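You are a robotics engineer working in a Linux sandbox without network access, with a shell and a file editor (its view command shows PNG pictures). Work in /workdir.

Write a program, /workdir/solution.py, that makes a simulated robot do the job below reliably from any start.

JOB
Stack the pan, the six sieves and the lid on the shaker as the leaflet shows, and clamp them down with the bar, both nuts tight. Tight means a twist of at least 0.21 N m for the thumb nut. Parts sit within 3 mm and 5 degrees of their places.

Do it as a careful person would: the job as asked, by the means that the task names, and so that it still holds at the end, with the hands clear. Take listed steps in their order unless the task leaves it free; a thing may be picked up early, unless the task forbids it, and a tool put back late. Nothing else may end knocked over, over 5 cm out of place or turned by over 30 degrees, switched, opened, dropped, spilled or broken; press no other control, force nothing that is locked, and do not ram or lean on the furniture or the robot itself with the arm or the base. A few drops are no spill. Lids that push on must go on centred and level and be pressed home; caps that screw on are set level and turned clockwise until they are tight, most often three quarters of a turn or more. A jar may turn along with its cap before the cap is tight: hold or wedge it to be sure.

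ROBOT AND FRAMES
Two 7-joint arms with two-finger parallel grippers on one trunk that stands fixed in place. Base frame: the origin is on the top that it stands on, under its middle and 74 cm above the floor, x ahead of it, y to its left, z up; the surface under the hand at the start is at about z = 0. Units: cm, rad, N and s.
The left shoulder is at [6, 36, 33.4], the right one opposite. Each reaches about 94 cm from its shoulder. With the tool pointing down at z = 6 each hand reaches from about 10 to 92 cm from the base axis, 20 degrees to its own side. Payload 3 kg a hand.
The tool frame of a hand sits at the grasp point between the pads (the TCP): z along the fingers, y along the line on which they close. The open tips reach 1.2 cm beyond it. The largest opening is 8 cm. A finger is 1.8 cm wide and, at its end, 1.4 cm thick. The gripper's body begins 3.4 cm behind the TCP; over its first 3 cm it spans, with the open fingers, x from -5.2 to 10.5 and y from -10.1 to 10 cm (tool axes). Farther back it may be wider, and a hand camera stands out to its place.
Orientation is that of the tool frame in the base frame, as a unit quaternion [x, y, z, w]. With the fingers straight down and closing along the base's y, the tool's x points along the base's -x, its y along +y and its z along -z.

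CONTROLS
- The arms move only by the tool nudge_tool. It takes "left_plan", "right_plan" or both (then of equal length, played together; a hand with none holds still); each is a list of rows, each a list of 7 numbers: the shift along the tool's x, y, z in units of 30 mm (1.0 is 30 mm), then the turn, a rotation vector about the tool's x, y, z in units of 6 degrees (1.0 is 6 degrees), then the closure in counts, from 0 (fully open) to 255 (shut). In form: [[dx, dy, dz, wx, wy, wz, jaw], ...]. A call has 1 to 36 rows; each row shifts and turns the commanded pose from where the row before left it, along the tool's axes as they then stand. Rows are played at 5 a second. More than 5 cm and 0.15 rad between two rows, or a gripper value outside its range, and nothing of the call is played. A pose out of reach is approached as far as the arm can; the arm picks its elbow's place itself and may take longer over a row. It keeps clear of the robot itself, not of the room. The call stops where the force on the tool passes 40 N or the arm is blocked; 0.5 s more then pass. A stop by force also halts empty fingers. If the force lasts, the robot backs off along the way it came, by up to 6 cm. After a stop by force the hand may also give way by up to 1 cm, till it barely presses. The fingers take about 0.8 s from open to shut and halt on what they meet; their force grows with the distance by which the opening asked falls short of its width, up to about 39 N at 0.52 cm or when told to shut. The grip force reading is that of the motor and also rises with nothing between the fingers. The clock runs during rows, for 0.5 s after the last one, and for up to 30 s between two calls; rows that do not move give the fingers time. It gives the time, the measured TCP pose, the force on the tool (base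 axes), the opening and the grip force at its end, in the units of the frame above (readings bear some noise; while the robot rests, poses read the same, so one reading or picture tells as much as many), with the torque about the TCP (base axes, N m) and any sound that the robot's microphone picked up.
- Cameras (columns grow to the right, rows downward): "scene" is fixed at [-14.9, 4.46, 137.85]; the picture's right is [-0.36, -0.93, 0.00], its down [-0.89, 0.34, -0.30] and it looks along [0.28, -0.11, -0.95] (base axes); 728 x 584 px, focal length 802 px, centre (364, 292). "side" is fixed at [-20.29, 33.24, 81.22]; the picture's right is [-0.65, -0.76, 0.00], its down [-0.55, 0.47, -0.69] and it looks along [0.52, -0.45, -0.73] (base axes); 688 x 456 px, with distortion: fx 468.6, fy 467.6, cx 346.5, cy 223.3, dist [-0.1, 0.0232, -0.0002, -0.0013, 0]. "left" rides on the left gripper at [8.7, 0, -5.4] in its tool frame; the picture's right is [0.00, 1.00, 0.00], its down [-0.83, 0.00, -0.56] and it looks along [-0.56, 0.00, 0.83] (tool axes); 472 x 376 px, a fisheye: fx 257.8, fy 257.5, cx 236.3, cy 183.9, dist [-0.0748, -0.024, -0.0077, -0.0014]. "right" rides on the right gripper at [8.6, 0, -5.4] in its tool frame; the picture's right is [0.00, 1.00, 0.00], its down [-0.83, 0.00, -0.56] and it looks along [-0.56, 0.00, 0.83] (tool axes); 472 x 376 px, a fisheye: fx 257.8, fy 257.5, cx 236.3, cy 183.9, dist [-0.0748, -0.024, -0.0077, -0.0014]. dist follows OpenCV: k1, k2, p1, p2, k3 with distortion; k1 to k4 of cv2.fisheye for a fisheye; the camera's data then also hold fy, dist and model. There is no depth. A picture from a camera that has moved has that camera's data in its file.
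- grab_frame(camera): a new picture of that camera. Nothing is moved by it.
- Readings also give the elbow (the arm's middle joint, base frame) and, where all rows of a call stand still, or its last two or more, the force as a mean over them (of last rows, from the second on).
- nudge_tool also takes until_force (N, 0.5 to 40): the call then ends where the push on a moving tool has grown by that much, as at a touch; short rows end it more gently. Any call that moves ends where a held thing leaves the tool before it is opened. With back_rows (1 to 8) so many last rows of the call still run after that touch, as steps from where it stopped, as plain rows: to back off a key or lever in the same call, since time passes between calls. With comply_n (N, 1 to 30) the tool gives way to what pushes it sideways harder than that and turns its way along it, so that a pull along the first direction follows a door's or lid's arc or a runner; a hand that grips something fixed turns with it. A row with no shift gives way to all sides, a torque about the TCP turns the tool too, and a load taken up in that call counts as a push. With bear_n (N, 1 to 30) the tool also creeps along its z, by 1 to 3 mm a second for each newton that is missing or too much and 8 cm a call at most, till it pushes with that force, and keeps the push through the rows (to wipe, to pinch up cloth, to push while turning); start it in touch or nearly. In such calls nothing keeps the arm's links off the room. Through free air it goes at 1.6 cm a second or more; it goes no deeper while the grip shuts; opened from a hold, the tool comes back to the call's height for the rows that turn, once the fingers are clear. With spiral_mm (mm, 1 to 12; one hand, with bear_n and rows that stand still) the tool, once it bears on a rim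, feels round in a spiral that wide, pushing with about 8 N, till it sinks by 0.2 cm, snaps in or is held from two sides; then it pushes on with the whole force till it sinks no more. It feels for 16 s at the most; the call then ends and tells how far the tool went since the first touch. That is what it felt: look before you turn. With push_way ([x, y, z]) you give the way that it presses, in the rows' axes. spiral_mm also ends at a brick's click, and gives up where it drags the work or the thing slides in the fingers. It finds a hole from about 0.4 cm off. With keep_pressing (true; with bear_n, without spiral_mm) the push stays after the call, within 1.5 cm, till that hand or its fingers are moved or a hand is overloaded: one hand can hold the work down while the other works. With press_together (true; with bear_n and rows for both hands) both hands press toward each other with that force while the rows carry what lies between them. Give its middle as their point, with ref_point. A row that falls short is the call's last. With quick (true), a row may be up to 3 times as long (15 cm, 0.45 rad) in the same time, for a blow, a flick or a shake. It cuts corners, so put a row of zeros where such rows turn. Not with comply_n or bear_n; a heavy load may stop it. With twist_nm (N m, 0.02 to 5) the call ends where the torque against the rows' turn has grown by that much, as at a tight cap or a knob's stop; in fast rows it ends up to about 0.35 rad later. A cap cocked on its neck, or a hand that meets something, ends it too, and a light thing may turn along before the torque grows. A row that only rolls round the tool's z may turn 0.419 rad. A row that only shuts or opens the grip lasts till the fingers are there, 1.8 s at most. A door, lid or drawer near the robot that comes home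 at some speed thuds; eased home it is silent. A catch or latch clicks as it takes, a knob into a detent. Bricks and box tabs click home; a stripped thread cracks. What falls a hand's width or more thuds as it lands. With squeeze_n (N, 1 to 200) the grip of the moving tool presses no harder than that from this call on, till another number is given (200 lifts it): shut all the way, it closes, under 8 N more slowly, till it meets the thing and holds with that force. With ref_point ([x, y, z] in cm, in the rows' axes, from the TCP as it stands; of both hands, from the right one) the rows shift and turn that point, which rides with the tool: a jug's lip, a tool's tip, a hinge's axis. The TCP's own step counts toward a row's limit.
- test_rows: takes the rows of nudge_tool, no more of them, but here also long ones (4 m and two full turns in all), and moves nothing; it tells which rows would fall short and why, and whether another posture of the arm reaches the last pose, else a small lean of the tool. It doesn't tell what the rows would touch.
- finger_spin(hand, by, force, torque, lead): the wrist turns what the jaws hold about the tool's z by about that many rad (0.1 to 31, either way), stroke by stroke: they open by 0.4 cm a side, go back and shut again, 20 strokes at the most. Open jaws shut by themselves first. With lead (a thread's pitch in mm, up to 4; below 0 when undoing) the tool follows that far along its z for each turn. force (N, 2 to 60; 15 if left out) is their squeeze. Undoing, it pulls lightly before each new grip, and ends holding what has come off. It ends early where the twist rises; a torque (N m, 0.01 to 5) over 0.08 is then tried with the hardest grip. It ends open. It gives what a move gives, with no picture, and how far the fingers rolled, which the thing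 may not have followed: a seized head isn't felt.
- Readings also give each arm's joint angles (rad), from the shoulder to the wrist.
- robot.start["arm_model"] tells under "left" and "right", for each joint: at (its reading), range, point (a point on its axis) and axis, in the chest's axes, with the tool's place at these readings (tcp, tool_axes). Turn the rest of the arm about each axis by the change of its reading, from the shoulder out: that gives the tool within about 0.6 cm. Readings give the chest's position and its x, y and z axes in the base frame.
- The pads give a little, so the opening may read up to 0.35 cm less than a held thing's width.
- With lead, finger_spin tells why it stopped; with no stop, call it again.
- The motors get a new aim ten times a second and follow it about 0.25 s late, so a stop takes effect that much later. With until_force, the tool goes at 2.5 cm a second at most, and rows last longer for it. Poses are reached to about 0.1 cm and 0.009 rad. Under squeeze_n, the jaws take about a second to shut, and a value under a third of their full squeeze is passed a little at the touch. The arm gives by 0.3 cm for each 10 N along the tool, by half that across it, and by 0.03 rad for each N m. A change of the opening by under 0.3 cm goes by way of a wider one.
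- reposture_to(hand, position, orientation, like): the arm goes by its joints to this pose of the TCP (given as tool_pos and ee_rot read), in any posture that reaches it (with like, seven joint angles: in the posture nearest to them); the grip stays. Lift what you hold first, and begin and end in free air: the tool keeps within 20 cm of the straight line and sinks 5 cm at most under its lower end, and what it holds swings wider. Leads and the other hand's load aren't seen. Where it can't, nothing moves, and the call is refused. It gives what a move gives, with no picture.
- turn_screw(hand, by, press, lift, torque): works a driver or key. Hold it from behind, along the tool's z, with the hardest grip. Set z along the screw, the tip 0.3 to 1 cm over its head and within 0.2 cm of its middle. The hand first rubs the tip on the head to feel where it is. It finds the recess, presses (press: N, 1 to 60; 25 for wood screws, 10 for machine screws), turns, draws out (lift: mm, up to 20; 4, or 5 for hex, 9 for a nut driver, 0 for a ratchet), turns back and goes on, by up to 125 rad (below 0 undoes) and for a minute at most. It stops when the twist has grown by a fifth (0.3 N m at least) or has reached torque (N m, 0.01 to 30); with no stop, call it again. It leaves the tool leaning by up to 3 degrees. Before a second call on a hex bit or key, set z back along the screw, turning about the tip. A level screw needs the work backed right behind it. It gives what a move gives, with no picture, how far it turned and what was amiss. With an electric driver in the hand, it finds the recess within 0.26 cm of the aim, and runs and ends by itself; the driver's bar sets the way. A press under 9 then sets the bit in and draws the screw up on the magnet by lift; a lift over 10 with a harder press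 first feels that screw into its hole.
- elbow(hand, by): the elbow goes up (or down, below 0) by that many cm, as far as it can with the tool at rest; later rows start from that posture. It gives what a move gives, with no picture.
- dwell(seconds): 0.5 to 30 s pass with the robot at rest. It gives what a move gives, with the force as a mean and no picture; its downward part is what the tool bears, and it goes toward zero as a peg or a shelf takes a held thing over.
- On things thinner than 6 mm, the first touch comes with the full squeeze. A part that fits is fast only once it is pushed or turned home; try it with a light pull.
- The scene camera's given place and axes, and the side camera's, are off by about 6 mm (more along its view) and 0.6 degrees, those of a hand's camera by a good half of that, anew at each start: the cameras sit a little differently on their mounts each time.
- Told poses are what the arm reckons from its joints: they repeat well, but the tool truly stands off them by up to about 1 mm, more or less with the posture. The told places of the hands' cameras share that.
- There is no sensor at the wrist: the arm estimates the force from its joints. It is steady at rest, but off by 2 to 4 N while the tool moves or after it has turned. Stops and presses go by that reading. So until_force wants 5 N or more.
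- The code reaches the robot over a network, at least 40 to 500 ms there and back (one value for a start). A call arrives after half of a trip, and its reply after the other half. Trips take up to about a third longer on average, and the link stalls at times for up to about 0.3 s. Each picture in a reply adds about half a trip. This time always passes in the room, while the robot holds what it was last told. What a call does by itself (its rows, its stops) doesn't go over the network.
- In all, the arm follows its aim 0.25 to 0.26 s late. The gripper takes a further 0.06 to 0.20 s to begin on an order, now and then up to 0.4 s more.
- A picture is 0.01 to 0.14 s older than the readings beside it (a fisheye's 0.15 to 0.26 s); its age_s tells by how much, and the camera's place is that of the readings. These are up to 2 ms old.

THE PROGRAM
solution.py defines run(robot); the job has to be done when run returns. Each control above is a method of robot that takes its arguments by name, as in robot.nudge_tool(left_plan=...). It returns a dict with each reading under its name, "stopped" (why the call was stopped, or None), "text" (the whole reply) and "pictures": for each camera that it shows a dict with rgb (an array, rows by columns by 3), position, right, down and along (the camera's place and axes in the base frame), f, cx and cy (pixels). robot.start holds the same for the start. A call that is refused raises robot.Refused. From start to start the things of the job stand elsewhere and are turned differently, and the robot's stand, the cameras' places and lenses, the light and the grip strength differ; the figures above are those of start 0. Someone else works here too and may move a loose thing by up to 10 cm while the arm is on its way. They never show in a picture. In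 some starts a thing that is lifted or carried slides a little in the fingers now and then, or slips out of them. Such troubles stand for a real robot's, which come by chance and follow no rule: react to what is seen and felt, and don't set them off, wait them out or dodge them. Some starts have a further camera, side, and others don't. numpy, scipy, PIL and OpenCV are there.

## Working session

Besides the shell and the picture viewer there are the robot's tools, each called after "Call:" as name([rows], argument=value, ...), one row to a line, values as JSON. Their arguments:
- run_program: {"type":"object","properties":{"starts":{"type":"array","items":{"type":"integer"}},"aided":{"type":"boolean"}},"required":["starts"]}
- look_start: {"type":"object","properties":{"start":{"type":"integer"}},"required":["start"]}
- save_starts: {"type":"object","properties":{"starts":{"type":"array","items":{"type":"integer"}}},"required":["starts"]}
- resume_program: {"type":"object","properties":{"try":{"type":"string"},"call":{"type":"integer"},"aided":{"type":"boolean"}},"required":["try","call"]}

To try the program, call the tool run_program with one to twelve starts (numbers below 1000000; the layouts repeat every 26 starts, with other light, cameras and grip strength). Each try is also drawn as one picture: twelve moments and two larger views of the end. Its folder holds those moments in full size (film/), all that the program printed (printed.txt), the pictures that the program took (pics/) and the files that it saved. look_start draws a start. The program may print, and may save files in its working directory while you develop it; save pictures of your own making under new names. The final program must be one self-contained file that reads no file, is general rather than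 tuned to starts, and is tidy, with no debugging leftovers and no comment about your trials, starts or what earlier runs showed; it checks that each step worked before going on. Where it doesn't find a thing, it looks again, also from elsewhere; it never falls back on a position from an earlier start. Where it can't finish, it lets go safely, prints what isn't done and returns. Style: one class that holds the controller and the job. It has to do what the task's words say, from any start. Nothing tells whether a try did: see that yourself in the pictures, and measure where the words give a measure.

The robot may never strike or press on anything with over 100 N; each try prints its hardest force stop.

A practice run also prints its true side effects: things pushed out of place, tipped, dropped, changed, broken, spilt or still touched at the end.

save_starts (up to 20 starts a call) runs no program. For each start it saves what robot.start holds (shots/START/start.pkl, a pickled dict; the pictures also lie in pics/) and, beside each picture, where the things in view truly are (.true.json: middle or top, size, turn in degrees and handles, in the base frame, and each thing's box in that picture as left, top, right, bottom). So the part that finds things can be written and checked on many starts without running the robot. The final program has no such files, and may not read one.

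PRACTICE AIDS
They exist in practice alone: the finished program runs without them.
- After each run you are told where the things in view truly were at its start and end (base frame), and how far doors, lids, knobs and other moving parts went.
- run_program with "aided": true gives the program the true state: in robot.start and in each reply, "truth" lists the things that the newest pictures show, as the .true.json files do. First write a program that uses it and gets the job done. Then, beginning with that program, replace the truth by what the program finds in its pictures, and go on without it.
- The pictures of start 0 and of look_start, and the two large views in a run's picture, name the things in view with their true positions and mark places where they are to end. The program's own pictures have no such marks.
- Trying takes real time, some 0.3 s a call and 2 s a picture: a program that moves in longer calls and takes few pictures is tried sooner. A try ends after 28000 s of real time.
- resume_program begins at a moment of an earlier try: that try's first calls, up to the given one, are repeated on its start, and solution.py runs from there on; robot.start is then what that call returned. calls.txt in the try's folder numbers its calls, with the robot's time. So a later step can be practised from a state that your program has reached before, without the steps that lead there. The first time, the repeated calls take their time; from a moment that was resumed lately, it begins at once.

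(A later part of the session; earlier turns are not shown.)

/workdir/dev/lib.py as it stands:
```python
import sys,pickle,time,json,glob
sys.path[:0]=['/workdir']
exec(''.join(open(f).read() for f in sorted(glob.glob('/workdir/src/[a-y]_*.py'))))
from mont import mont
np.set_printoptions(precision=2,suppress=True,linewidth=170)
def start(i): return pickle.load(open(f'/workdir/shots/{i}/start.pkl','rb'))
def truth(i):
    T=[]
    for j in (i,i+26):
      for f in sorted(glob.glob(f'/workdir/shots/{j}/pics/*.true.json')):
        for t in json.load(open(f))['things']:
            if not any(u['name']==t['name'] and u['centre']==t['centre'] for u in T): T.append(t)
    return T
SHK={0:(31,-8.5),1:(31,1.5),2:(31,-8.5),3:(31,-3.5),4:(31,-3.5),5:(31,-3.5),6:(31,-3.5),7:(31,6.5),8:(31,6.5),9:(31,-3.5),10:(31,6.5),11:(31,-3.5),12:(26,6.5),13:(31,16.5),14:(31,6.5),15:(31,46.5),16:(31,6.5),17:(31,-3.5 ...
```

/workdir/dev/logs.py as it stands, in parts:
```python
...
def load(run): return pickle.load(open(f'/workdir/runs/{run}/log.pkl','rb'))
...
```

Call:
run_program(starts=[2,3,6,9,10,11,12,13], aided=true)

```text
start 2: the program ran to its end; ended at 909 s after 327 calls; force stops 0; side effects: none; picture: runs/029_start2/film.png
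truly, at the start (base frame, cm): catch pan middle [22.0, -40.7, 1.4], turned -21.0 degrees; purple sieve middle [16.2, 4.9, 1.3], turned 74.0 degrees; blue sieve middle [20.9, 22.2, 1.3], turned -38.0 degrees; green sieve middle [27.7, -28.6, 1.3], turned 179.0 degrees; yellow sieve middle [34.9, 32.9, 1.3], turned -171.0 degrees; orange sieve middle [31.8, 14.8, 1.3], turned 87.0 degrees; red sieve middle [13.7, -6.8, 1.3], turned 106.0 degrees; sieve lid middle [18.5, -23.8, 1.6], turned -110.0 degrees; clamp bar middle [41.7, 3.3, 0.6], turned -174.0 degrees; thumb nut middle [47.7, -17.3, 0.9], turned 112.0 degrees; thumb nut middle [33.4, -47.3, 0.9], turned 120.0 degrees; leaflet middle [61.9, -6.5, 13.3], turned -90.0 degrees; bar rest middle [43.0, 15.0, 0.7], turned -90.0 degrees
truly, at the end (base frame, cm): catch pan middle [31.0, -8.5, 6.8], turned -7.0 degrees; purple sieve middle [31.1, -8.5, 8.9], turned -70.0 degrees; blue sieve middle [31.1, -8.5, 10.9], turned -92.0 degrees; green sieve middle [31.1, -8.6, 12.9], turned -175.0 degrees; yellow sieve middle [31.1, -8.6, 14.9], turned 178.0 degrees; orange sieve middle [31.1, -8.6, 16.9], turned 111.0 degrees; red sieve middle [31.0, -8.5, 18.9], turned -170.0 degrees; sieve lid middle [31.0, -8.5, 21.1], turned -71.0 degrees; clamp bar middle [31.0, -8.5, 21.5], turned -90.0 degrees; thumb nut middle [31.0, -14.7, 23.0], turned 104.0 degrees; thumb nut middle [31.0, -2.3, 23.0], turned 173.0 degrees
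ASIDE pan 46
DROP 47 repos [22.49, -39.87, 30.17]
SOUND 47 ['heard: thud', 'stopped (right hand): the held thing left the tool; the commanded pose is now the measured one']
The pan slipped out of the right hand.
NOREACH set_aside 47
SLID yellow 154 [0.05 0.   0.5 ] [-0. -2.  0.]
NOTAKE nut 254; FELT 274 2 True [ 0.15 -0.02 -0.17]
STOP stopped in row 10 (right hand): the torque grew by the amount asked; the commanded pose is 281 nudge [31.03, -2.34, 23.72]
NUT True [17, 17, 4] [0.5]
STOP stopped in row 3 (right hand): the torque grew by the amount asked; the commanded pose is  319 nudge [31.09, -14.77, 23.73]
NUT True [17, 16, 9] [0.45]
The stack is built and clamped.
clock 909 calls 327 pics 65 cpu 80

start 3: the program ran to its end; ended at 941 s after 313 calls; force stops 0; side effects: none; picture: runs/029_start3/film.png
truly, at the start (base frame, cm): catch pan middle [28.7, -29.4, 1.4], turned 22.0 degrees; purple sieve middle [17.2, 9.0, 1.3], turned -44.0 degrees; blue sieve middle [27.0, 31.1, 1.3], turned 97.0 degrees; green sieve middle [44.3, -38.2, 1.3], turned 101.0 degrees; yellow sieve middle [44.6, 9.3, 1.3], turned -92.0 degrees; orange sieve middle [27.8, 21.1, 1.3], turned 76.0 degrees; red sieve middle [45.1, -16.9, 1.3], turned 66.0 degrees; sieve lid middle [17.5, -22.1, 1.6], turned 105.0 degrees; clamp bar middle [41.8, 35.7, 0.6], turned 151.0 degrees; thumb nut middle [18.7, -8.8, 0.9], turned -78.0 degrees; thumb nut middle [43.4, -4.7, 0.9], turned -52.0 degrees; leaflet middle [61.5, -11.2, 13.3], turned -87.0 degrees
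truly, at the end (base frame, cm): catch pan middle [31.0, -3.6, 6.8], turned 43.0 degrees; purple sieve middle [31.0, -3.5, 8.9], turned 10.0 degrees; blue sieve middle [30.9, -3.5, 10.9], turned 90.0 degrees; green sieve middle [30.9, -3.5, 12.9], turned 154.0 degrees; yellow sieve middle [31.0, -3.6, 14.9], turned -84.0 degrees; orange sieve middle [30.9, -3.5, 16.9], turned 100.0 degrees; red sieve middle [31.0, -3.6, 18.9], turned 105.0 degrees; sieve lid middle [31.0, -3.6, 21.1], turned 144.0 degrees; clamp bar middle [31.0, -3.5, 21.5], turned 90.0 degrees; thumb nut middle [31.0, 2.7, 23.0], turned -88.0 degrees; thumb nut middle [31.0, -9.7, 23.0], turned -159.0 degrees
ASIDE nut 239
FELT 271 4 True [0.11 0.12 0.02]
STOP stopped in row 6 (left hand): the torque grew by the amount asked; the commanded pose is n 278 nudge [31.04, 2.63, 23.77]
NUT True [20, 16, 3] [0.5]
STOP stopped in row 4 (left hand): the torque grew by the amount asked; the commanded pose is n 306 nudge [30.94, -9.76, 23.72]
NUT True [19, 16, 4] [0.5]
The stack is built and clamped.
clock 940 calls 313 pics 63 cpu 75

start 6: the program ran to its end; ended at 940 s after 300 calls; force stops 0; side effects: none; picture: runs/029_start6/film.png
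truly, at the start (base frame, cm): catch pan middle [30.1, -43.3, 1.4], turned -55.0 degrees; purple sieve middle [12.0, 21.1, 1.3], turned -91.0 degrees; blue sieve middle [20.6, 10.7, 1.3], turned -55.0 degrees; green sieve middle [20.3, -20.1, 1.3], turned -9.0 degrees; yellow sieve middle [46.1, 4.1, 1.3], turned -160.0 degrees; orange sieve middle [32.8, 12.7, 1.3], turned 51.0 degrees; red sieve middle [38.0, -23.2, 1.3], turned -70.0 degrees; sieve lid middle [48.9, -37.2, 1.6], turned 28.0 degrees; clamp bar middle [38.9, 29.9, 1.6], turned -25.0 degrees; thumb nut middle [17.0, -2.0, 0.9], turned 25.0 degrees; thumb nut middle [28.0, -27.0, 0.9], turned 144.0 degrees; leaflet middle [61.9, -3.5, 13.3], turned -90.0 degrees; bar rest middle [43.0, 23.3, 0.7], turned -89.0 degrees
truly, at the end (base frame, cm): catch pan middle [30.9, -3.5, 6.8], turned -136.0 degrees; purple sieve middle [30.9, -3.5, 8.9], turned -172.0 degrees; blue sieve middle [31.0, -3.6, 10.9], turned 86.0 degrees; green sieve middle [31.1, -3.6, 12.9], turned 30.0 degrees; yellow sieve middle [31.1, -3.5, 14.9], turned 177.0 degrees; orange sieve middle [31.1, -3.5, 16.9], turned 71.0 degrees; red sieve middle [31.1, -3.4, 18.9], turned -80.0 degrees; sieve lid middle [31.0, -3.4, 21.2], turned 66.0 degrees; clamp bar middle [31.0, -3.4, 21.5], turned 90.0 degrees; thumb nut middle [31.0, -9.7, 23.0], turned 21.0 degrees; thumb nut middle [31.0, 2.7, 23.0], turned 110.0 degrees
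FELT 250 3 True [-0.09 -0.04  0.01]
STOP stopped in row 3 (left hand): the torque grew by the amount asked; the commanded pose is n 265 nudge [31.02, 2.64, 23.69]
NUT True [20, 16, 7] [0.45]
STOP stopped in row 8 (left hand): the torque grew by the amount asked; the commanded pose is n 293 nudge [31.01, -9.69, 23.71]
NUT True [18, 16, 5] [0.5]
The stack is built and clamped.
clock 940 calls 300 pics 57 cpu 68

start 9: the program ran to its end; ended at 1056 s after 342 calls; force stops 0; side effects: none; picture: runs/029_start9/film.png
truly, at the start (base frame, cm): catch pan middle [53.9, -30.9, 1.4], turned -73.0 degrees; purple sieve middle [13.4, 8.7, 1.3], turned -52.0 degrees; blue sieve middle [24.0, 35.0, 1.3], turned -169.0 degrees; green sieve middle [43.8, -17.3, 1.3], turned -38.0 degrees; yellow sieve middle [16.2, 21.1, 1.3], turned -54.0 degrees; orange sieve middle [33.2, 17.3, 1.3], turned -35.0 degrees; red sieve middle [35.0, -27.3, 1.3], turned -129.0 degrees; sieve lid middle [43.2, -3.9, 1.6], turned 89.0 degrees; clamp bar middle [44.2, 28.0, 0.6], turned -9.0 degrees; thumb nut middle [15.3, -6.1, 0.9], turned -83.0 degrees; thumb nut middle [32.6, -18.8, 0.9], turned -51.0 degrees; leaflet middle [60.5, -0.7, 13.3], turned -92.0 degrees
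truly, at the end (base frame, cm): catch pan middle [31.0, -3.5, 6.8], turned -65.0 degrees; purple sieve middle [31.0, -3.5, 8.9], turned -88.0 degrees; blue sieve middle [31.1, -3.5, 10.9], turned 95.0 degrees; green sieve middle [31.1, -3.5, 12.9], turned 30.0 degrees; yellow sieve middle [31.1, -3.5, 14.9], turned -120.0 degrees; orange sieve middle [31.1, -3.5, 16.9], turned -11.0 degrees; red sieve middle [31.1, -3.5, 18.9], turned -150.0 degrees; sieve lid middle [31.1, -3.5, 21.1], turned 35.0 degrees; clamp bar middle [31.0, -3.6, 21.5], turned 89.0 degrees; thumb nut middle [31.0, -9.7, 23.0], turned -89.0 degrees; thumb nut middle [31.0, 2.7, 23.0], turned -25.0 degrees
NOTAKE lid 191; NOTAKE lid 194; NOTAKE bar 224; NOTAKE bar 232; NOTAKE bar 238; ASIDE bar 247
STOP stopped in row 8 (right hand): the torque grew by the amount asked; the commanded pose is  304 nudge [31.01, 2.7, 23.63]
NUT True [19, 16, 6] [0.5]
STOP stopped in row 14 (left hand): the torque grew by the amount asked; the commanded pose is  335 nudge [31.02, -9.67, 23.73]
NUT True [18, 16, 15, 5] [0.5]
The stack is built and clamped.
clock 1056 calls 342 pics 69 cpu 88

start 10: the program ran to its end; ended at 677 s after 321 calls; force stops 0; side effects: none; picture: runs/029_start10/film.png
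truly, at the start (base frame, cm): catch pan middle [38.6, -9.8, 1.4], turned 7.0 degrees; purple sieve middle [44.2, 1.1, 1.3], turned 41.0 degrees; blue sieve middle [22.3, 20.1, 1.3], turned 121.0 degrees; green sieve middle [45.6, 16.9, 1.3], turned 147.0 degrees; yellow sieve middle [5.7, 19.6, 1.3], turned 32.0 degrees; orange sieve middle [38.4, 45.9, 1.3], turned -28.0 degrees; red sieve middle [36.7, -30.4, 1.3], turned -25.0 degrees; sieve lid middle [14.2, -0.7, 1.6], turned 136.0 degrees; clamp bar middle [52.6, 39.0, 0.6], turned 67.0 degrees; thumb nut middle [8.8, -10.9, 0.9], turned 89.0 degrees; thumb nut middle [49.3, -18.0, 0.9], turned 12.0 degrees; iron powder tin middle [65.0, -38.5, 4.5], turned -96.0 degrees; leaflet middle [61.9, 6.5, 13.3], turned -90.0 degrees
truly, at the end (base frame, cm): catch pan middle [31.0, 6.5, 6.8], turned 177.0 degrees; purple sieve middle [30.9, 6.5, 8.9], turned -55.0 degrees; blue sieve middle [31.0, 6.5, 10.9], turned -95.0 degrees; green sieve middle [31.0, 6.4, 12.9], turned 115.0 degrees; yellow sieve middle [31.0, 6.5, 14.9], turned 121.0 degrees; orange sieve middle [31.0, 6.5, 16.9], turned -38.0 degrees; red sieve middle [31.0, 6.6, 18.9], turned 10.0 degrees; sieve lid middle [31.0, 6.5, 21.2], turned 160.0 degrees; clamp bar middle [31.0, 6.6, 21.6], turned 90.0 degrees; thumb nut middle [8.8, -10.9, 0.9], turned 89.0 degrees; thumb nut middle [31.0, 12.7, 23.0], turned 40.0 degrees; bar rest middle [43.0, 30.0, 0.7], turned -90.0 degrees; leaflet middle [61.9, 6.5, 13.3], turned -90.0 degrees
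NOTAKE pan 44; NOTAKE pan 46; FELT 70 3 True [-0.1  -0.02 -0.01]
ASIDE yellow 161
SLID bar 267 [-0.02  0.    0.34] [ 0. -0.  0.]
DROP 299 nudge [29.13, 11.1, 24.15]
NUT False [20, 16, 3, 0, 0, 0, 0, 0, 0, 0, 0, 0] [0.0]
Stopped: the nut lies askew on the shaker. Not done: nut, nut.
clock 677 calls 321 pics 60 cpu 79

start 11: the program ran to its end; ended at 365 s after 208 calls; force stops 0; side effects: none; picture: runs/029_start11/film.png
truly, at the start (base frame, cm): catch pan middle [28.3, -18.4, 1.4], turned -5.0 degrees; purple sieve middle [29.6, 24.6, 1.3], turned -148.0 degrees; blue sieve middle [19.4, 23.7, 1.3], turned 35.0 degrees; green sieve middle [45.4, -12.4, 1.3], turned -116.0 degrees; yellow sieve middle [45.1, 4.6, 1.3], turned -69.0 degrees; orange sieve middle [15.1, -15.9, 1.3], turned 110.0 degrees; red sieve middle [17.8, -7.5, 1.3], turned -178.0 degrees; sieve lid middle [45.5, -23.3, 1.6], turned 139.0 degrees; clamp bar middle [31.1, 11.9, 0.6], turned 163.0 degrees; thumb nut middle [34.6, -26.4, 0.9], turned 24.0 degrees; thumb nut middle [6.5, -17.7, 0.9], turned -164.0 degrees; leaflet middle [62.2, -4.7, 13.3], turned -90.0 degrees
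truly, at the end (base frame, cm): catch pan middle [30.9, -3.5, 6.9], turned 1.0 degrees; purple sieve middle [30.9, -3.5, 9.0], turned -138.0 degrees; blue sieve middle [30.8, -3.5, 11.0], turned 8.0 degrees; green sieve middle [30.9, -3.5, 13.0], turned 161.0 degrees; yellow sieve middle [30.9, -3.5, 15.0], turned -60.0 degrees; orange sieve middle [15.0, -16.0, 1.3], turned 120.0 degrees; red sieve middle [17.8, -7.5, 1.3], turned -178.0 degrees; sieve lid middle [45.5, -23.3, 1.6], turned 139.0 degrees; clamp bar middle [31.1, 11.9, 0.6], turned 163.0 degrees; thumb nut middle [34.6, -26.4, 0.9], turned 24.0 degrees; thumb nut middle [6.5, -17.7, 0.9], turned -164.0 degrees
SLID purple 72 [0.06 0.   0.4 ] [-0.  1.  0.]
NOTAKE green 105; NOTAKE green 111; DROP 163 nudge [15.15, -16.02, 28.05]
The sieve slipped out of the left hand.
NOTAKE orange 163; Stopped: the orange was not found within reach. Not done: orange, red, lid, bar, nut, nut.
clock 365 calls 208 pics 58 cpu 85

start 12: the program ran to its end; ended at 855 s after 300 calls; force stops 0; side effects: none; picture: runs/029_start12/film.png
truly, at the start (base frame, cm): catch pan middle [26.1, -20.2, 1.4], turned 173.0 degrees; purple sieve middle [39.8, 1.5, 1.3], turned 155.0 degrees; blue sieve middle [12.9, 3.1, 1.3], turned -114.0 degrees; green sieve middle [25.1, -9.7, 1.3], turned -85.0 degrees; yellow sieve middle [41.4, 46.1, 1.3], turned 61.0 degrees; orange sieve middle [20.7, 25.3, 1.3], turned -179.0 degrees; red sieve middle [36.6, -11.1, 1.3], turned 111.0 degrees; sieve lid middle [15.9, -24.1, 1.6], turned 134.0 degrees; clamp bar middle [28.6, 35.1, 1.3], turned 175.0 degrees; thumb nut middle [33.3, -23.4, 0.9], turned -9.0 degrees; thumb nut middle [44.4, -21.8, 0.9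], turned 130.0 degrees; leaflet middle [56.9, 6.5, 13.3], turned -90.0 degrees; bar rest middle [38.0, 30.0, 0.7], turned -90.0 degrees
truly, at the end (base frame, cm): catch pan middle [26.0, 6.4, 6.8], turned 148.0 degrees; purple sieve middle [26.0, 6.4, 8.9], turned 179.0 degrees; blue sieve middle [26.0, 6.5, 10.9], turned 142.0 degrees; green sieve middle [26.0, 6.5, 12.9], turned -64.0 degrees; yellow sieve middle [26.0, 6.6, 14.9], turned -20.0 degrees; orange sieve middle [26.1, 6.5, 16.9], turned 172.0 degrees; red sieve middle [26.1, 6.5, 18.9], turned 160.0 degrees; sieve lid middle [26.0, 6.5, 21.1], turned 88.0 degrees; clamp bar middle [26.0, 6.4, 21.5], turned -90.0 degrees; thumb nut middle [26.0, 12.7, 23.0], turned 49.0 degrees; thumb nut middle [26.0, 0.3, 23.0], turned 80.0 degrees
DROP 170 nudge [36.45, -11.11, 27.39]
SOUND 170 ['heard: thud']
The sieve slipped out of the right hand.
NOTAKE red 170; STOP stopped in row 3 (right hand): the torque grew by the amount asked; the commanded pose is  265 nudge [25.93, 12.76, 23.74]
NUT True [18, 16, 7] [0.5]
STOP stopped in row 8 (right hand): the torque grew by the amount asked; the commanded pose is  293 nudge [26.03, 0.38, 23.72]
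NUT True [17, 16, 7] [0.5]
The stack is built and clamped.
clock 855 calls 300 pics 62 cpu 73

start 13: the program ran to its end; ended at 912 s after 327 calls; force stops 0; side effects: none; picture: runs/029_start13/film.png
truly, at the start (base frame, cm): catch pan middle [32.5, -21.0, 1.4], turned 61.0 degrees; purple sieve middle [16.8, 22.0, 1.3], turned 84.0 degrees; blue sieve middle [43.6, 56.2, 1.3], turned -149.0 degrees; green sieve middle [11.3, -6.2, 1.3], turned 84.0 degrees; yellow sieve middle [20.3, 58.6, 1.3], turned -7.0 degrees; orange sieve middle [30.5, 42.1, 1.3], turned -24.0 degrees; red sieve middle [14.5, 10.1, 1.3], turned -126.0 degrees; sieve lid middle [27.4, -5.7, 1.6], turned 50.0 degrees; clamp bar middle [48.4, 35.4, 0.6], turned -89.0 degrees; thumb nut middle [48.8, -17.4, 0.9], turned -132.0 degrees; thumb nut middle [21.9, -15.2, 0.9], turned 49.0 degrees; leaflet middle [62.0, 14.3, 13.3], turned -91.0 degrees; bar rest middle [43.0, 40.0, 0.7], turned -90.0 degrees
truly, at the end (base frame, cm): catch pan middle [31.1, 16.5, 6.8], turned 69.0 degrees; purple sieve middle [31.1, 16.4, 8.9], turned 74.0 degrees; blue sieve middle [31.2, 16.5, 10.9], turned 115.0 degrees; green sieve middle [31.2, 16.4, 12.9], turned -151.0 degrees; yellow sieve middle [31.2, 16.5, 14.9], turned -177.0 degrees; orange sieve middle [31.1, 16.5, 16.9], turned -48.0 degrees; red sieve middle [31.0, 16.5, 18.9], turned -73.0 degrees; sieve lid middle [31.1, 16.5, 21.2], turned 89.0 degrees; clamp bar middle [31.0, 16.4, 21.5], turned -90.0 degrees; thumb nut middle [31.0, 22.7, 23.0], turned -61.0 degrees; thumb nut middle [31.0, 10.3, 23.0], turned 37.0 degrees
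SLID blue 95 [-0.01  0.    0.51] [ 0. -0.  0.]
DROP 134 repos [44.53, 41.56, 13.98]
The sieve slipped out of the left hand.
NOREACH seat 134
ASIDE bar 236
STOP stopped in row 10 (right hand): the torque grew by the amount asked; the commanded pose is 286 nudge [30.99, 22.76, 23.73]
NUT True [18, 16, 4] [0.5]
STOP stopped in row 6 (left hand): the torque grew by the amount asked; the commanded pose is n 320 nudge [31.01, 10.23, 23.76]
NUT True [20, 16, 2] [0.5]
The stack is built and clamped.
clock 912 calls 327 pics 67 cpu 82
```

```bash
cd /workdir; tail -60 runs/029_start10/moves.txt | cut -c1-420
```

```text
276 repos l [40.55, -6.74, 33.62] w 4.35 F [1.2, 0.0, -0.6] t443 dt1.9 dq0.00  
277 repos l [49.34, -18.08, 29.62] w 4.35 F [-0.3, 0.8, -0.8] t445 dt1.7 dq0.01  
REACH fetch ('left', array([ 49.3 , -18.02,   1.6 ]), 'lean', 0, True, array([ 0.,  0., 28.]), np.float64(3.2)) cpu 0.2
278 PIC 56 left take
   note + [] - []
279 nudge l [49.42, -18.06, 8.67] w 4.76 F [0.3, -0.3, -1.1] t448 dt3.1  
280 PIC 57 left examine
   note + [] - []
EXAMINE True nut[ 49.3 -18.1] [ 49.27 -18.12   0.  ] TRUE-fit [0.03 0.12 0.  ] tilt 0
281 nudge l [49.28, -18.12, 5.14] w 4.76 F [0.8, -0.2, 1.7] t450 dt2.2  
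282 nudge l [49.36, -18.12, 1.61] w 4.76 F [-1.6, -1.3, 0.7] t452 dt2.0  
283 nudge l [49.36, -18.11, 1.6] w 2.93 F [-1.0, -0.5, 0.8] t454 dt1.4  
284 nudge l [49.26, -18.1, 8.54] w 2.93 F [-1.6, -0.5, -2.8] t455 dt1.3  
285 nudge l [49.31, -17.94, 29.59] w 2.93 F [-1.7, 0.5, -4.0] t457 dt2.0  
TAKE nut True
286 repos l [41.23, -2.91, 35.11] w 2.93 F [-0.4, -0.5, -2.1] t459 dt1.8 dq0.02  
287 repos l [30.89, 12.77, 31.01] w 2.93 F [0.0, -0.5, -2.0] t461 dt1.8 dq0.01  
REACH seat ('left', array([30.95, 12.75, 24.5 ]), 'lean', None, None, array([0. , 0. , 6.5]), np.float64(2.0)) cpu 0.1
288 nudge l [30.91, 12.73, 31.02] w 2.93 F [-1.6, -0.4, -1.7] t461 dt0.7  
289 PIC 58 left seat
LOAD match 0.42 slid [0. 0. 0.] [0. 0. 0.] TRUE-fit [-0.03  0.1  -0.02] tilt 0
AIM nut [30.97 12.72 22.9 ] [0. 0. 0.]
290 nudge l [30.95, 12.79, 26.26] w 2.93 F [-0.2, -0.2, 0.1] t463 dt1.2  
291 nudge l [30.94, 12.8, 26.3] w 2.93 F [-1.2, 0.0, -1.5] t463 dt0.8  
292 nudge l [31.02, 12.67, 24.55] w 2.93 F [0.7, 0.1, 2.7] t467 dt3.4 stopped in row 14 (left hand): the force on the tool changed by as much as was asked; the  
TOUCH True [ 0.07 -0.08  0.05]
293 finge l [30.97, 12.72, 24.05] w 4.55 F [0.7, -1.2, 0.1] t534 dt66.8  ['fingers rolled: 19.548', 'strokes: 7']
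294 finge l [31.01, 12.65, 23.76] w 4.55 F [0.4, 1.4, -1.2] t598 dt64.6  ['fingers rolled: 15.708', 'strokes: 6']
295 finge l [31.03, 12.68, 23.71] w 4.55 F [0.2, -1.5, -0.5] t626 dt27.5 the twist at the wrist rose to the torque asked for ['fingers rolled: 2.67', 'strokes: 3', 'stopped: the twist at the wrist rose to the torque asked for']
296 nudge l [30.92, 12.59, 23.69] w 4.55 F [0.3, 0.1, -0.3] t628 dt2.6  ['left hand out of reach, approached as far as the arm can: row 10 (row 10: joint 2, 7 at its end (1 is at the shoulder); short by 0.1 cm and 0.087 rad)']
297 nudge l [30.83, 12.59, 23.76] w 4.55 F [-0.3, 2.4, -0.2] t629 dt0.8  ['left hand out of reach, approached as far as the arm can: row 1 (row 1: joint 2, 7 at its end (1 is at the shoulder); short by 0.1 cm and 0.122 rad)']
298 nudge l [30.87, 12.56, 23.76] w 2.87 F [1.9, 1.2, 0.7] t630 dt1.2  
299 nudge l [29.13, 11.1, 24.15] w 0.0 F [-2.8, -1.9, 0.0] t637 dt6.3 stopped in row 27 (left hand): the held thing left the tool; the commanded pose is now the 
!! DROP 299 nudge [29.13, 11.1, 24.15]
300 nudge l [29.14, 11.09, 24.15] w 4.23 F [-0.5, 0.0, 0.0] t638 dt1.6  
301 nudge l [29.15, 11.0, 24.14] w 4.23 F [-0.5, 0.1, -0.5] t639 dt0.7  ['left hand out of reach, approached as far as the arm can: row 1 (row 1: joint 2, 7 at its end (1 is at the shoulder); short by 0.3 cm and 0.105 rad)']
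302 nudge l [29.15, 11.01, 24.14] w 0.0 F [-0.6, 0.3, -0.1] t640 dt1.2  
303 nudge l [26.82, 9.64, 24.68] w 0.0 F [0.7, -1.2, 1.5] t648 dt7.8  
304 nudge l [26.82, 9.64, 24.67] w 4.23 F [0.7, -1.4, 1.2] t649 dt1.4  
WRING 0.0
305 finge l [26.83, 9.64, 24.66] w 0.0 F [0.3, -0.9, 1.2] t653 dt3.8 the jaws are shut, and hold nothing ['fingers rolled: 0.0', 'strokes: 0', 'stopped: the jaws are shut, and hold nothing']
306 finge l [26.83, 9.64, 24.66] w 0.0 F [0.1, -0.7, 1.2] t655 dt2.1 the jaws are shut, and hold nothing ['fingers rolled: 0.0', 'strokes: 0', 'stopped: the jaws are shut, and hold nothing']
307 finge l [26.83, 9.64, 24.66] w 0.0 F [0.6, -0.5, 1.6] t657 dt2.1 the jaws are shut, and hold nothing ['fingers rolled: 0.0', 'strokes: 0', 'stopped: the jaws are shut, and hold nothing']
308 finge l [26.83, 9.64, 24.66] w 0.0 F [0.2, -0.2, 1.3] t659 dt2.1 the jaws are shut, and hold nothing ['fingers rolled: 0.0', 'strokes: 0', 'stopped: the jaws are shut, and hold nothing']
309 finge l [26.83, 9.64, 24.65] w 0.0 F [1.0, 0.1, 1.4] t661 dt2.0 the jaws are shut, and hold nothing ['fingers rolled: 0.0', 'strokes: 0', 'stopped: the jaws are shut, and hold nothing']
310 finge l [26.83, 9.64, 24.66] w 0.0 F [1.2, -0.4, 1.4] t664 dt2.1 the jaws are shut, and hold nothing ['fingers rolled: 0.0', 'strokes: 0', 'stopped: the jaws are shut, and hold nothing']
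311 finge l [26.83, 9.64, 24.66] w 0.0 F [0.7, -0.9, 1.1] t666 dt2.1 the jaws are shut, and hold nothing ['fingers rolled: 0.0', 'strokes: 0', 'stopped: the jaws are shut, and hold nothing']
312 finge l [26.83, 9.64, 24.65] w 0.0 F [1.4, -1.2, 1.7] t668 dt2.1 the jaws are shut, and hold nothing ['fingers rolled: 0.0', 'strokes: 0', 'stopped: the jaws are shut, and hold nothing']
313 finge l [26.83, 9.64, 24.66] w 0.0 F [1.6, -1.0, 2.6] t670 dt2.1 the jaws are shut, and hold nothing ['fingers rolled: 0.0', 'strokes: 0', 'stopped: the jaws are shut, and hold nothing']
!! NUT False [20, 16, 3, 0, 0, 0, 0, 0, 0, 0, 0, 0] [0.0]
314 nudge l [26.83, 9.64, 24.65] w 4.26 F [1.5, -1.3, 2.4] t671 dt1.1  
315 nudge l [26.77, 9.69, 31.02] w 4.26 F [-1.6, -0.7, 0.6] t672 dt1.6  
316 nudge l [26.75, 9.59, 31.08] w 4.26 F [-1.5, -1.3, 1.3] t673 dt0.8  ['left hand out of reach, approached as far as the arm can: row 1 (row 1: joint 2, 7 at its end (1 is at the shoulder); short by 0.4 cm and 0.07 rad)']
317 PIC 59 left inspect_seat
INSPECT nut 3.6 (array([-1.03, -0.72,  0.03]), 'tilt', np.float64(0.8), 'match', 0.42) TRUE-fit [ 0.03 -0.02 -0.8 ] tilt 0
318 nudge l [26.64, 9.62, 31.1] w 4.26 F [0.5, -0.7, 0.8] t674 dt0.9  ['left hand out of reach, approached as far as the arm can: row 1 (row 1: joint 2, 7 at its end (1 is at the shoulder); short by 0.4 cm and 0.105 rad)']
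319 nudge l [26.65, 9.62, 31.09] w 4.26 F [-0.7, 0.6, 0.2] t675 dt0.8  ['left hand out of reach, approached as far as the arm can: row 1 (row 1: joint 2, 7 at its end (1 is at the shoulder); short by 0.5 cm and 0.105 rad)']
320 nudge l [26.65, 9.62, 31.09] w 4.26 F [0.1, 0.5, 0.6] t676 dt0.8  
321 nudge l [26.56, 9.52, 31.05] w 4.26 F [0.7, 1.0, 1.0] t677 dt0.8  ['left hand out of reach, approached as far as the arm can: row 1 (row 1: joint 2, 7 at its end (1 is at the shoulder); short by 0.5 cm and 0.105 rad)']
!! clock 677 calls 321 pics 60 cpu 79
```

```bash
cd /workdir; awk '/FIND orange/{f=1} f' runs/029_start11/moves.txt | cut -c1-220
```

```text
FIND orange orange[ 15.2 -16. ] {None: np.float64(0.0), 'red': np.float64(0.0025708682934953253), 'orange': np.float64(0.9838522282841963)} None
155 repos l [15.17, -16.02, 30.03] w 7.07 F [0.6, 0.2, -0.1] t265 dt2.0 dq0.04  
REACH fetch ('left', array([ 15.18, -16.03,   2.1 ]), 'lean', 0, True, array([ 0.,  0., 28.]), np.float64(2.8)) cpu 0.3
156 PIC 37 left take
   note + [] - []
157 nudge l [15.18, -16.02, 9.06] w 7.69 F [-0.4, -1.2, -2.4] t268 dt3.3  
158 PIC 38 left examine
   note + [] - []
EXAMINE True orange[ 15.1 -16. ] [ 15.11 -16.03   0.  ] TRUE-fit [-0.01  0.13  0.05] tilt 0
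159 nudge l [15.04, -16.03, 5.6] w 7.69 F [0.1, -0.4, -1.2] t271 dt2.5  
160 nudge l [15.1, -16.06, 2.08] w 7.69 F [1.7, 1.1, -0.3] t273 dt2.1  
161 nudge l [15.1, -16.05, 2.08] w 5.85 F [1.9, 1.0, 0.3] t274 dt1.4  
162 nudge l [15.08, -16.01, 9.05] w 5.85 F [0.1, 1.3, -1.4] t276 dt1.4  
163 nudge l [15.15, -16.02, 28.05] w 0.59 F [-1.3, 1.4, 0.8] t278 dt2.1 stopped in row 7 (left hand): the held thing left the tool; the commanded pose is now the  
!! DROP 163 nudge [15.15, -16.02, 28.05]
TAKE orange False
!! NOTAKE orange
164 repos l [37.6, 8.17, 55.48] w 0.0 F [3.4, 0.4, -3.0] t280 dt1.8 dq0.01  
165 repos l [19.69, 36.01, 73.27] w 0.0 F [5.8, 1.7, -5.9] t282 dt1.8 dq0.01  
166 PIC 39 scene searches
   note + ['?[ 15.2 -16.2]'] - []
167 PIC 40 left searches
   note + [] - []
168 PIC 41 right searches
   note + [] - []
169 repos l [40.94, 8.65, 50.05] w 0.0 F [1.9, 0.1, -2.1] t289 dt7.1 dq0.02  
170 repos l [17.96, -11.59, 17.97] w 0.0 F [0.5, 1.4, 0.2] t291 dt2.0 dq0.14  
REACH look_at ('left', array([ 17.91, -11.6 ,  18.  ]), 'lean', None, None, array([0., 0., 0.]), np.float64(2.2)) cpu 0.1
171 PIC 42 left look_at
   note + [] - []
172 repos l [21.29, -5.2, 29.99] w 0.0 F [-1.5, 1.2, -0.4] t294 dt3.1 dq0.02  
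REACH look_at ('left', array([21.3 , -5.25, 30.  ]), 'lean', None, None, array([0., 0., 0.]), np.float64(2.5)) cpu 0.1
173 PIC 43 left look_at
   note + [] - []
174 repos l [19.29, -7.58, 30.0] w 0.0 F [1.4, 1.4, 0.6] t296 dt2.6 dq0.01  
REACH look_at ('left', array([19.29, -7.6 , 30.  ]), 'lean', None, None, array([0., 0., 0.]), np.float64(2.4)) cpu 0.1
175 PIC 44 left look_at
   note + [] - []
176 repos l [17.68, -11.49, 17.99] w 0.0 F [-0.8, 0.7, 1.7] t299 dt3.0 dq0.07  
REACH look_at ('left', array([ 17.7 , -11.48,  18.  ]), 'lean', None, None, array([0., 0., 0.]), np.float64(2.0)) cpu 0.1
177 PIC 45 left look_at
   note + [] - []
178 repos l [21.29, -5.2, 30.03] w 0.0 F [0.5, -0.2, 0.5] t302 dt2.8 dq0.00  
REACH look_at ('left', array([21.35, -5.22, 30.  ]), 'lean', None, None, array([0., 0., 0.]), np.float64(2.5)) cpu 0.1
179 PIC 46 left look_at
   note + [] - []
180 repos l [31.1, -5.89, 30.01] w 0.0 F [0.1, 0.8, -1.1] t305 dt3.1 dq0.03  
REACH look_at ('left', array([31.02, -5.92, 30.  ]), 'lean', None, None, array([0., 0., 0.]), np.float64(2.4)) cpu 0.2
181 PIC 47 left look_at
   note + [] - []
182 repos l [46.77, -7.59, 30.03] w 0.0 F [0.6, 0.5, -2.3] t309 dt3.6 dq0.04  
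REACH look_at ('left', array([46.75, -7.6 , 30.  ]), 'lean', None, None, array([0., 0., 0.]), np.float64(2.3)) cpu 0.1
183 PIC 48 left look_at
   note + [] - []
184 repos l [23.85, 5.29, 29.97] w 0.0 F [0.0, -0.2, 1.0] t315 dt5.9 dq0.01  
REACH look_at ('left', array([23.88,  5.27, 30.  ]), 'lean', None, None, array([0., 0., 0.]), np.float64(3.0)) cpu 0.1
185 PIC 49 left look_at
   note + [] - []
186 repos l [41.88, 17.83, 30.03] w 0.0 F [-0.6, -0.3, 0.7] t318 dt3.7 dq0.01  
REACH look_at ('left', array([41.88, 17.81, 30.  ]), 'lean', None, None, array([0., 0., 0.]), np.float64(2.4)) cpu 0.1
187 PIC 50 left look_at
   note + [] - []
188 repos l [46.79, 22.44, 29.99] w 0.0 F [2.9, 1.8, -2.9] t323 dt4.9 dq0.02  
REACH look_at ('left', array([46.75, 22.4 , 30.  ]), 'lean', None, None, array([0., 0., 0.]), np.float64(2.2)) cpu 0.2
189 PIC 51 left look_at
   note + [] - []
190 repos l [47.06, -10.24, 33.69] w 0.0 F [0.2, 1.9, -0.7] t327 dt4.1 dq0.02  
191 repos l [23.88, -37.21, 30.01] w 0.0 F [-0.4, 0.7, 0.4] t330 dt2.1 dq0.03  
REACH look_at ('left', array([ 23.88, -37.19,  30.  ]), 'lean', None, None, array([0., 0., 0.]), np.float64(2.6)) cpu 0.1
192 PIC 52 left look_at
   note + [] - []
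193 repos l [37.21, -32.6, 29.97] w 0.0 F [-0.8, 1.2, -0.3] t333 dt3.8 dq0.02  
REACH look_at ('left', array([ 37.29, -32.6 ,  30.  ]), 'lean', None, None, array([0., 0., 0.]), np.float64(2.3)) cpu 0.1
194 PIC 53 left look_at
   note + [] - []
195 repos l [48.63, 8.16, 62.77] w 0.0 F [1.8, 0.9, -2.6] t338 dt4.5 dq0.06  
196 repos l [19.71, 35.99, 73.36] w 0.0 F [5.2, 1.7, -5.2] t340 dt2.1 dq0.00  
197 repos r [42.13, -37.16, 29.99] w 7.65 F [3.0, 1.3, 3.9] t343 dt3.4 dq0.01  
REACH look_at ('right', array([ 42.16, -37.19,  30.  ]), 'lean', None, None, array([0., 0., 0.]), np.float64(2.7)) cpu 0.1
198 PIC 54 right look_at
   note + [] - []
199 repos r [48.72, -3.96, 33.84] w 7.65 F [0.0, 0.9, 0.1] t347 dt3.8 dq0.08  
200 repos r [23.86, 30.32, 30.01] w 7.65 F [-1.1, 0.3, -1.7] t349 dt1.9 dq0.03  
REACH look_at ('right', array([23.88, 30.27, 30.  ]), 'lean', None, None, array([0., 0., 0.]), np.float64(3.2)) cpu 0.2
201 PIC 55 right look_at
   note + [] - []
202 repos r [37.23, 25.66, 29.94] w 7.65 F [-1.8, 0.1, -1.5] t353 dt3.6 dq0.01  
REACH look_at ('right', array([37.29, 25.68, 30.  ]), 'lean', None, None, array([0., 0., 0.]), np.float64(2.8)) cpu 0.1
203 PIC 56 right look_at
   note + [] - []
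204 repos r [46.75, -10.71, 60.4] w 7.65 F [0.6, 0.2, 0.9] t356 dt3.5 dq0.01  
205 repos r [19.52, -35.95, 73.31] w 7.65 F [1.7, 2.5, 3.0] t358 dt1.8 dq0.01  
206 repos l [42.23, 30.27, 30.03] w 0.0 F [6.9, 1.2, -6.8] t361 dt2.7 dq0.01  
REACH look_at ('left', array([42.16, 30.27, 30.  ]), 'lean', None, None, array([0., 0., 0.]), np.float64(2.3)) cpu 0.1
207 PIC 57 left look_at
   note + [] - []
208 repos l [19.71, 35.97, 73.31] w 0.0 F [4.0, 2.4, -5.5] t365 dt4.0 dq0.01  
!! clock 365 calls 208 pics 58 cpu 85
```

```bash
cd /workdir; cat dev/ev.py dev/show.py dev/logs.py | head -120; python - <<'EOF'
import pickle,numpy as np
np.set_printoptions(precision=2,suppress=True,linewidth=200)
L=pickle.load(open('runs/029_start11/log.pkl','rb'))
for k in range(38,48):
    l=L[k]; print(k,l['cam'],[(t['name'],t['shape'],t['at'],t['votes'],t.get('reads'),round(t['blur'],2)) for t in l['things'] if np.hypot(*(t['at'][:2]-[15,-16]))<5],[ (t['name'],t['centre'],t.get('tilt')) for t in l['truth'] if 'orange' in t['name']])
EOF
```

```text
from logs import *
class FR: pass
def true_list(T):
    out=[]
    for t in T:
        u=thing_of(t)
        if u: out.append(u)
        elif 'tin' in t['name']: out.append(dict(shape='tin',name='tin',at=np.r_[t['centre'][:2],0]))
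    return out
def rebuild(run,l,L):
    """a stacker in the state of log entry l, and its view"""
    i=int(run.split('start')[1])%26
    r=FR(); r.start=l['state']; r.grab_frame=lambda camera: dict(pictures={camera:l['pic']})
    J=SieveStacker(r); J.shaker=np.r_[SHK[i],0.]; J.held=dict(l['held']); J.placed=list(l.get('placed',[]))
    J.opening=l.get('opening') or {h:J.width(h) for h in HANDS}
    lf=[t for t in truth(i) if t['name']=='leaflet']
    J.set_fixtures(np.r_[np.array(lf[0]['centre'][:2])-[10.3,0],0] if lf else J.shaker+[20.6,0,0])
    c=l['cam']
    if 'mount' in l: J.mounts[c]=[m for m in L if m['cam']==c][-1]['mount']
    elif c in HANDS: J.mounts[c]=CAL[i][c][1]
    return J,J.picture(c)
from logs import *
run=sys.argv[1]; L=load(run); ks=list(map(int,sys.argv[2:]))
ims=[(255*(L[k]['pic']['rgb'][:,:,::-1]/255.)**.75).astype(np.uint8) for k in ks]
mont(ims,min(3,len(ks)),'/workdir/v/show.png',1.0 if len(ks)>2 else 1.6,[f"{k} {L[k]['cam']} {L[k]['tag']}" for k in ks])
from lib import *
def load(run): return pickle.load(open(f'/workdir/runs/{run}/log.pkl','rb'))
def crop(l,at,half=80,K=3,gamma=.7,draw=None,v=None):
    v=v or as_view(l['pic']); im=cv2.resize(l['pic']['rgb'][:,:,::-1],None,fx=K,fy=K,interpolation=cv2.INTER_CUBIC)
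    im=(255*(im/255.)**gamma).astype(np.uint8)
    for P,col in draw or []:
        for u in (project(v,P)+.5)*K-.5: cv2.circle(im,(int(round(u[0])),int(round(u[1]))),0,col,-1)
    u=(project(v,np.array(at,float))*K).astype(int); H=half*K; im=cv2.copyMakeBorder(im,H+400,H+400,H+400,H+400,0)
    return im[u[1]+400:u[1]+400+2*H,u[0]+400:u[0]+400+2*H]
def tr(l,name,near=None):
    T=[t for t in l['truth'] if name in t['name'] and not (name=='bar' and 'rest' in t['name'])]
    if not T: return None
    near=l['state'][l['cam']+'_tool_pos'] if near is None and l['cam'] in HANDS else near
    return min(T,key=lambda t:np.linalg.norm(np.array(t['centre'])-near)) if near is not None else T[0]
CAL=pickle.load(open('/workdir/dev/calib.pkl','rb'))
def view(run,l):
    v=as_view(l['pic']); return remounted(v,CAL[int(run.split('start')[1])][l['cam']][1]) if l['cam'] in HANDS else v
def thing_of(t):
    n=t['name']; c=np.array(t['centre'],float)
    shape={'catch pan':'pan','sieve lid':'lid','thumb nut':'nut','clamp bar':'bar','bar rest':'rest'}.get(n,'sieve' if n.endswith(' sieve') else None)
    if not shape: return None
    z=c[2]-SHAPES[shape]['height']/2
    return dict(shape=shape,name=n.split()[0] if shape=='sieve' else shape,at=np.r_[c[:2],z if z>.2 else 0],axes=rot_z(np.radians(t['yaw'])) if shape in('bar','rest') else np.eye(3),tilt=t.get('tilt'))
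def pts(v,t): return t['at']+seen_outline(v,t)[0]@t['axes'].T
38 left [('orange', 'sieve', array([ 15.18, -16.03,   0.  ]), {None: np.float64(0.0), 'red': np.float64(0.0025708682934953253), 'orange': np.float64(0.9838522282841963)}, None, np.float64(0.22))] [('orange sieve', [15.1, -15.9, 1.3], 0)]
39 scene [] [('orange sieve', [15.0, -16.0, 1.3], 0)]
40 left [(None, 'sieve', array([ 15.24, -16.23,   0.  ]), {None: 0.0}, None, 0.6)] [('orange sieve', [15.0, -16.0, 1.3], 0)]
41 right [(None, 'sieve', array([ 15.24, -16.23,   0.  ]), {None: 0.0}, None, 0.6)] [('orange sieve', [15.0, -16.0, 1.3], 0)]
42 left [(None, 'sieve', array([ 15.24, -16.23,   0.  ]), {None: 0.0}, 1, 0.6)] [('orange sieve', [15.0, -16.0, 1.3], 0)]
43 left [(None, 'sieve', array([ 15.03, -16.11,   0.  ]), {None: np.float64(0.0), 'orange': np.float64(0.24390524527968613)}, 2, np.float64(0.32))] [('orange sieve', [15.0, -16.0, 1.3], 0)]
44 left [(None, 'sieve', array([ 15.03, -16.11,   0.  ]), {None: np.float64(0.0), 'orange': np.float64(0.22895230629652757), 'red': np.float64(0.06130634446180941)}, 2, np.float64(0.32))] [('orange sieve', [15.0, -16.0, 1.3], 0)]
45 left [(None, 'sieve', array([ 15.03, -16.11,   0.  ]), {None: np.float64(0.0), 'orange': np.float64(0.22895230629652757), 'red': np.float64(0.06130634446180941)}, 3, np.float64(0.32))] [('orange sieve', [15.0, -16.0, 1.3], 0)]
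46 left [(None, 'sieve', array([ 15.08, -16.08,   0.  ]), {None: np.float64(0.0), 'orange': np.float64(0.1811014220861512), 'red': np.float64(0.2574927124733123)}, 4, np.float64(0.32))] [('orange sieve', [15.0, -16.0, 1.3], 0)]
47 left [(None, 'sieve', array([ 15.08, -16.08,   0.  ]), {None: np.float64(0.0), 'orange': np.float64(0.16419461347122918), 'red': np.float64(0.32680983025622423)}, 4, np.float64(0.32))] [('orange sieve', [15.0, -16.0, 1.3], 0)]
```

```bash
cd /workdir/dev; python show.py 029_start11 42 43 45 46 47 38
```

```text
(no output)
```

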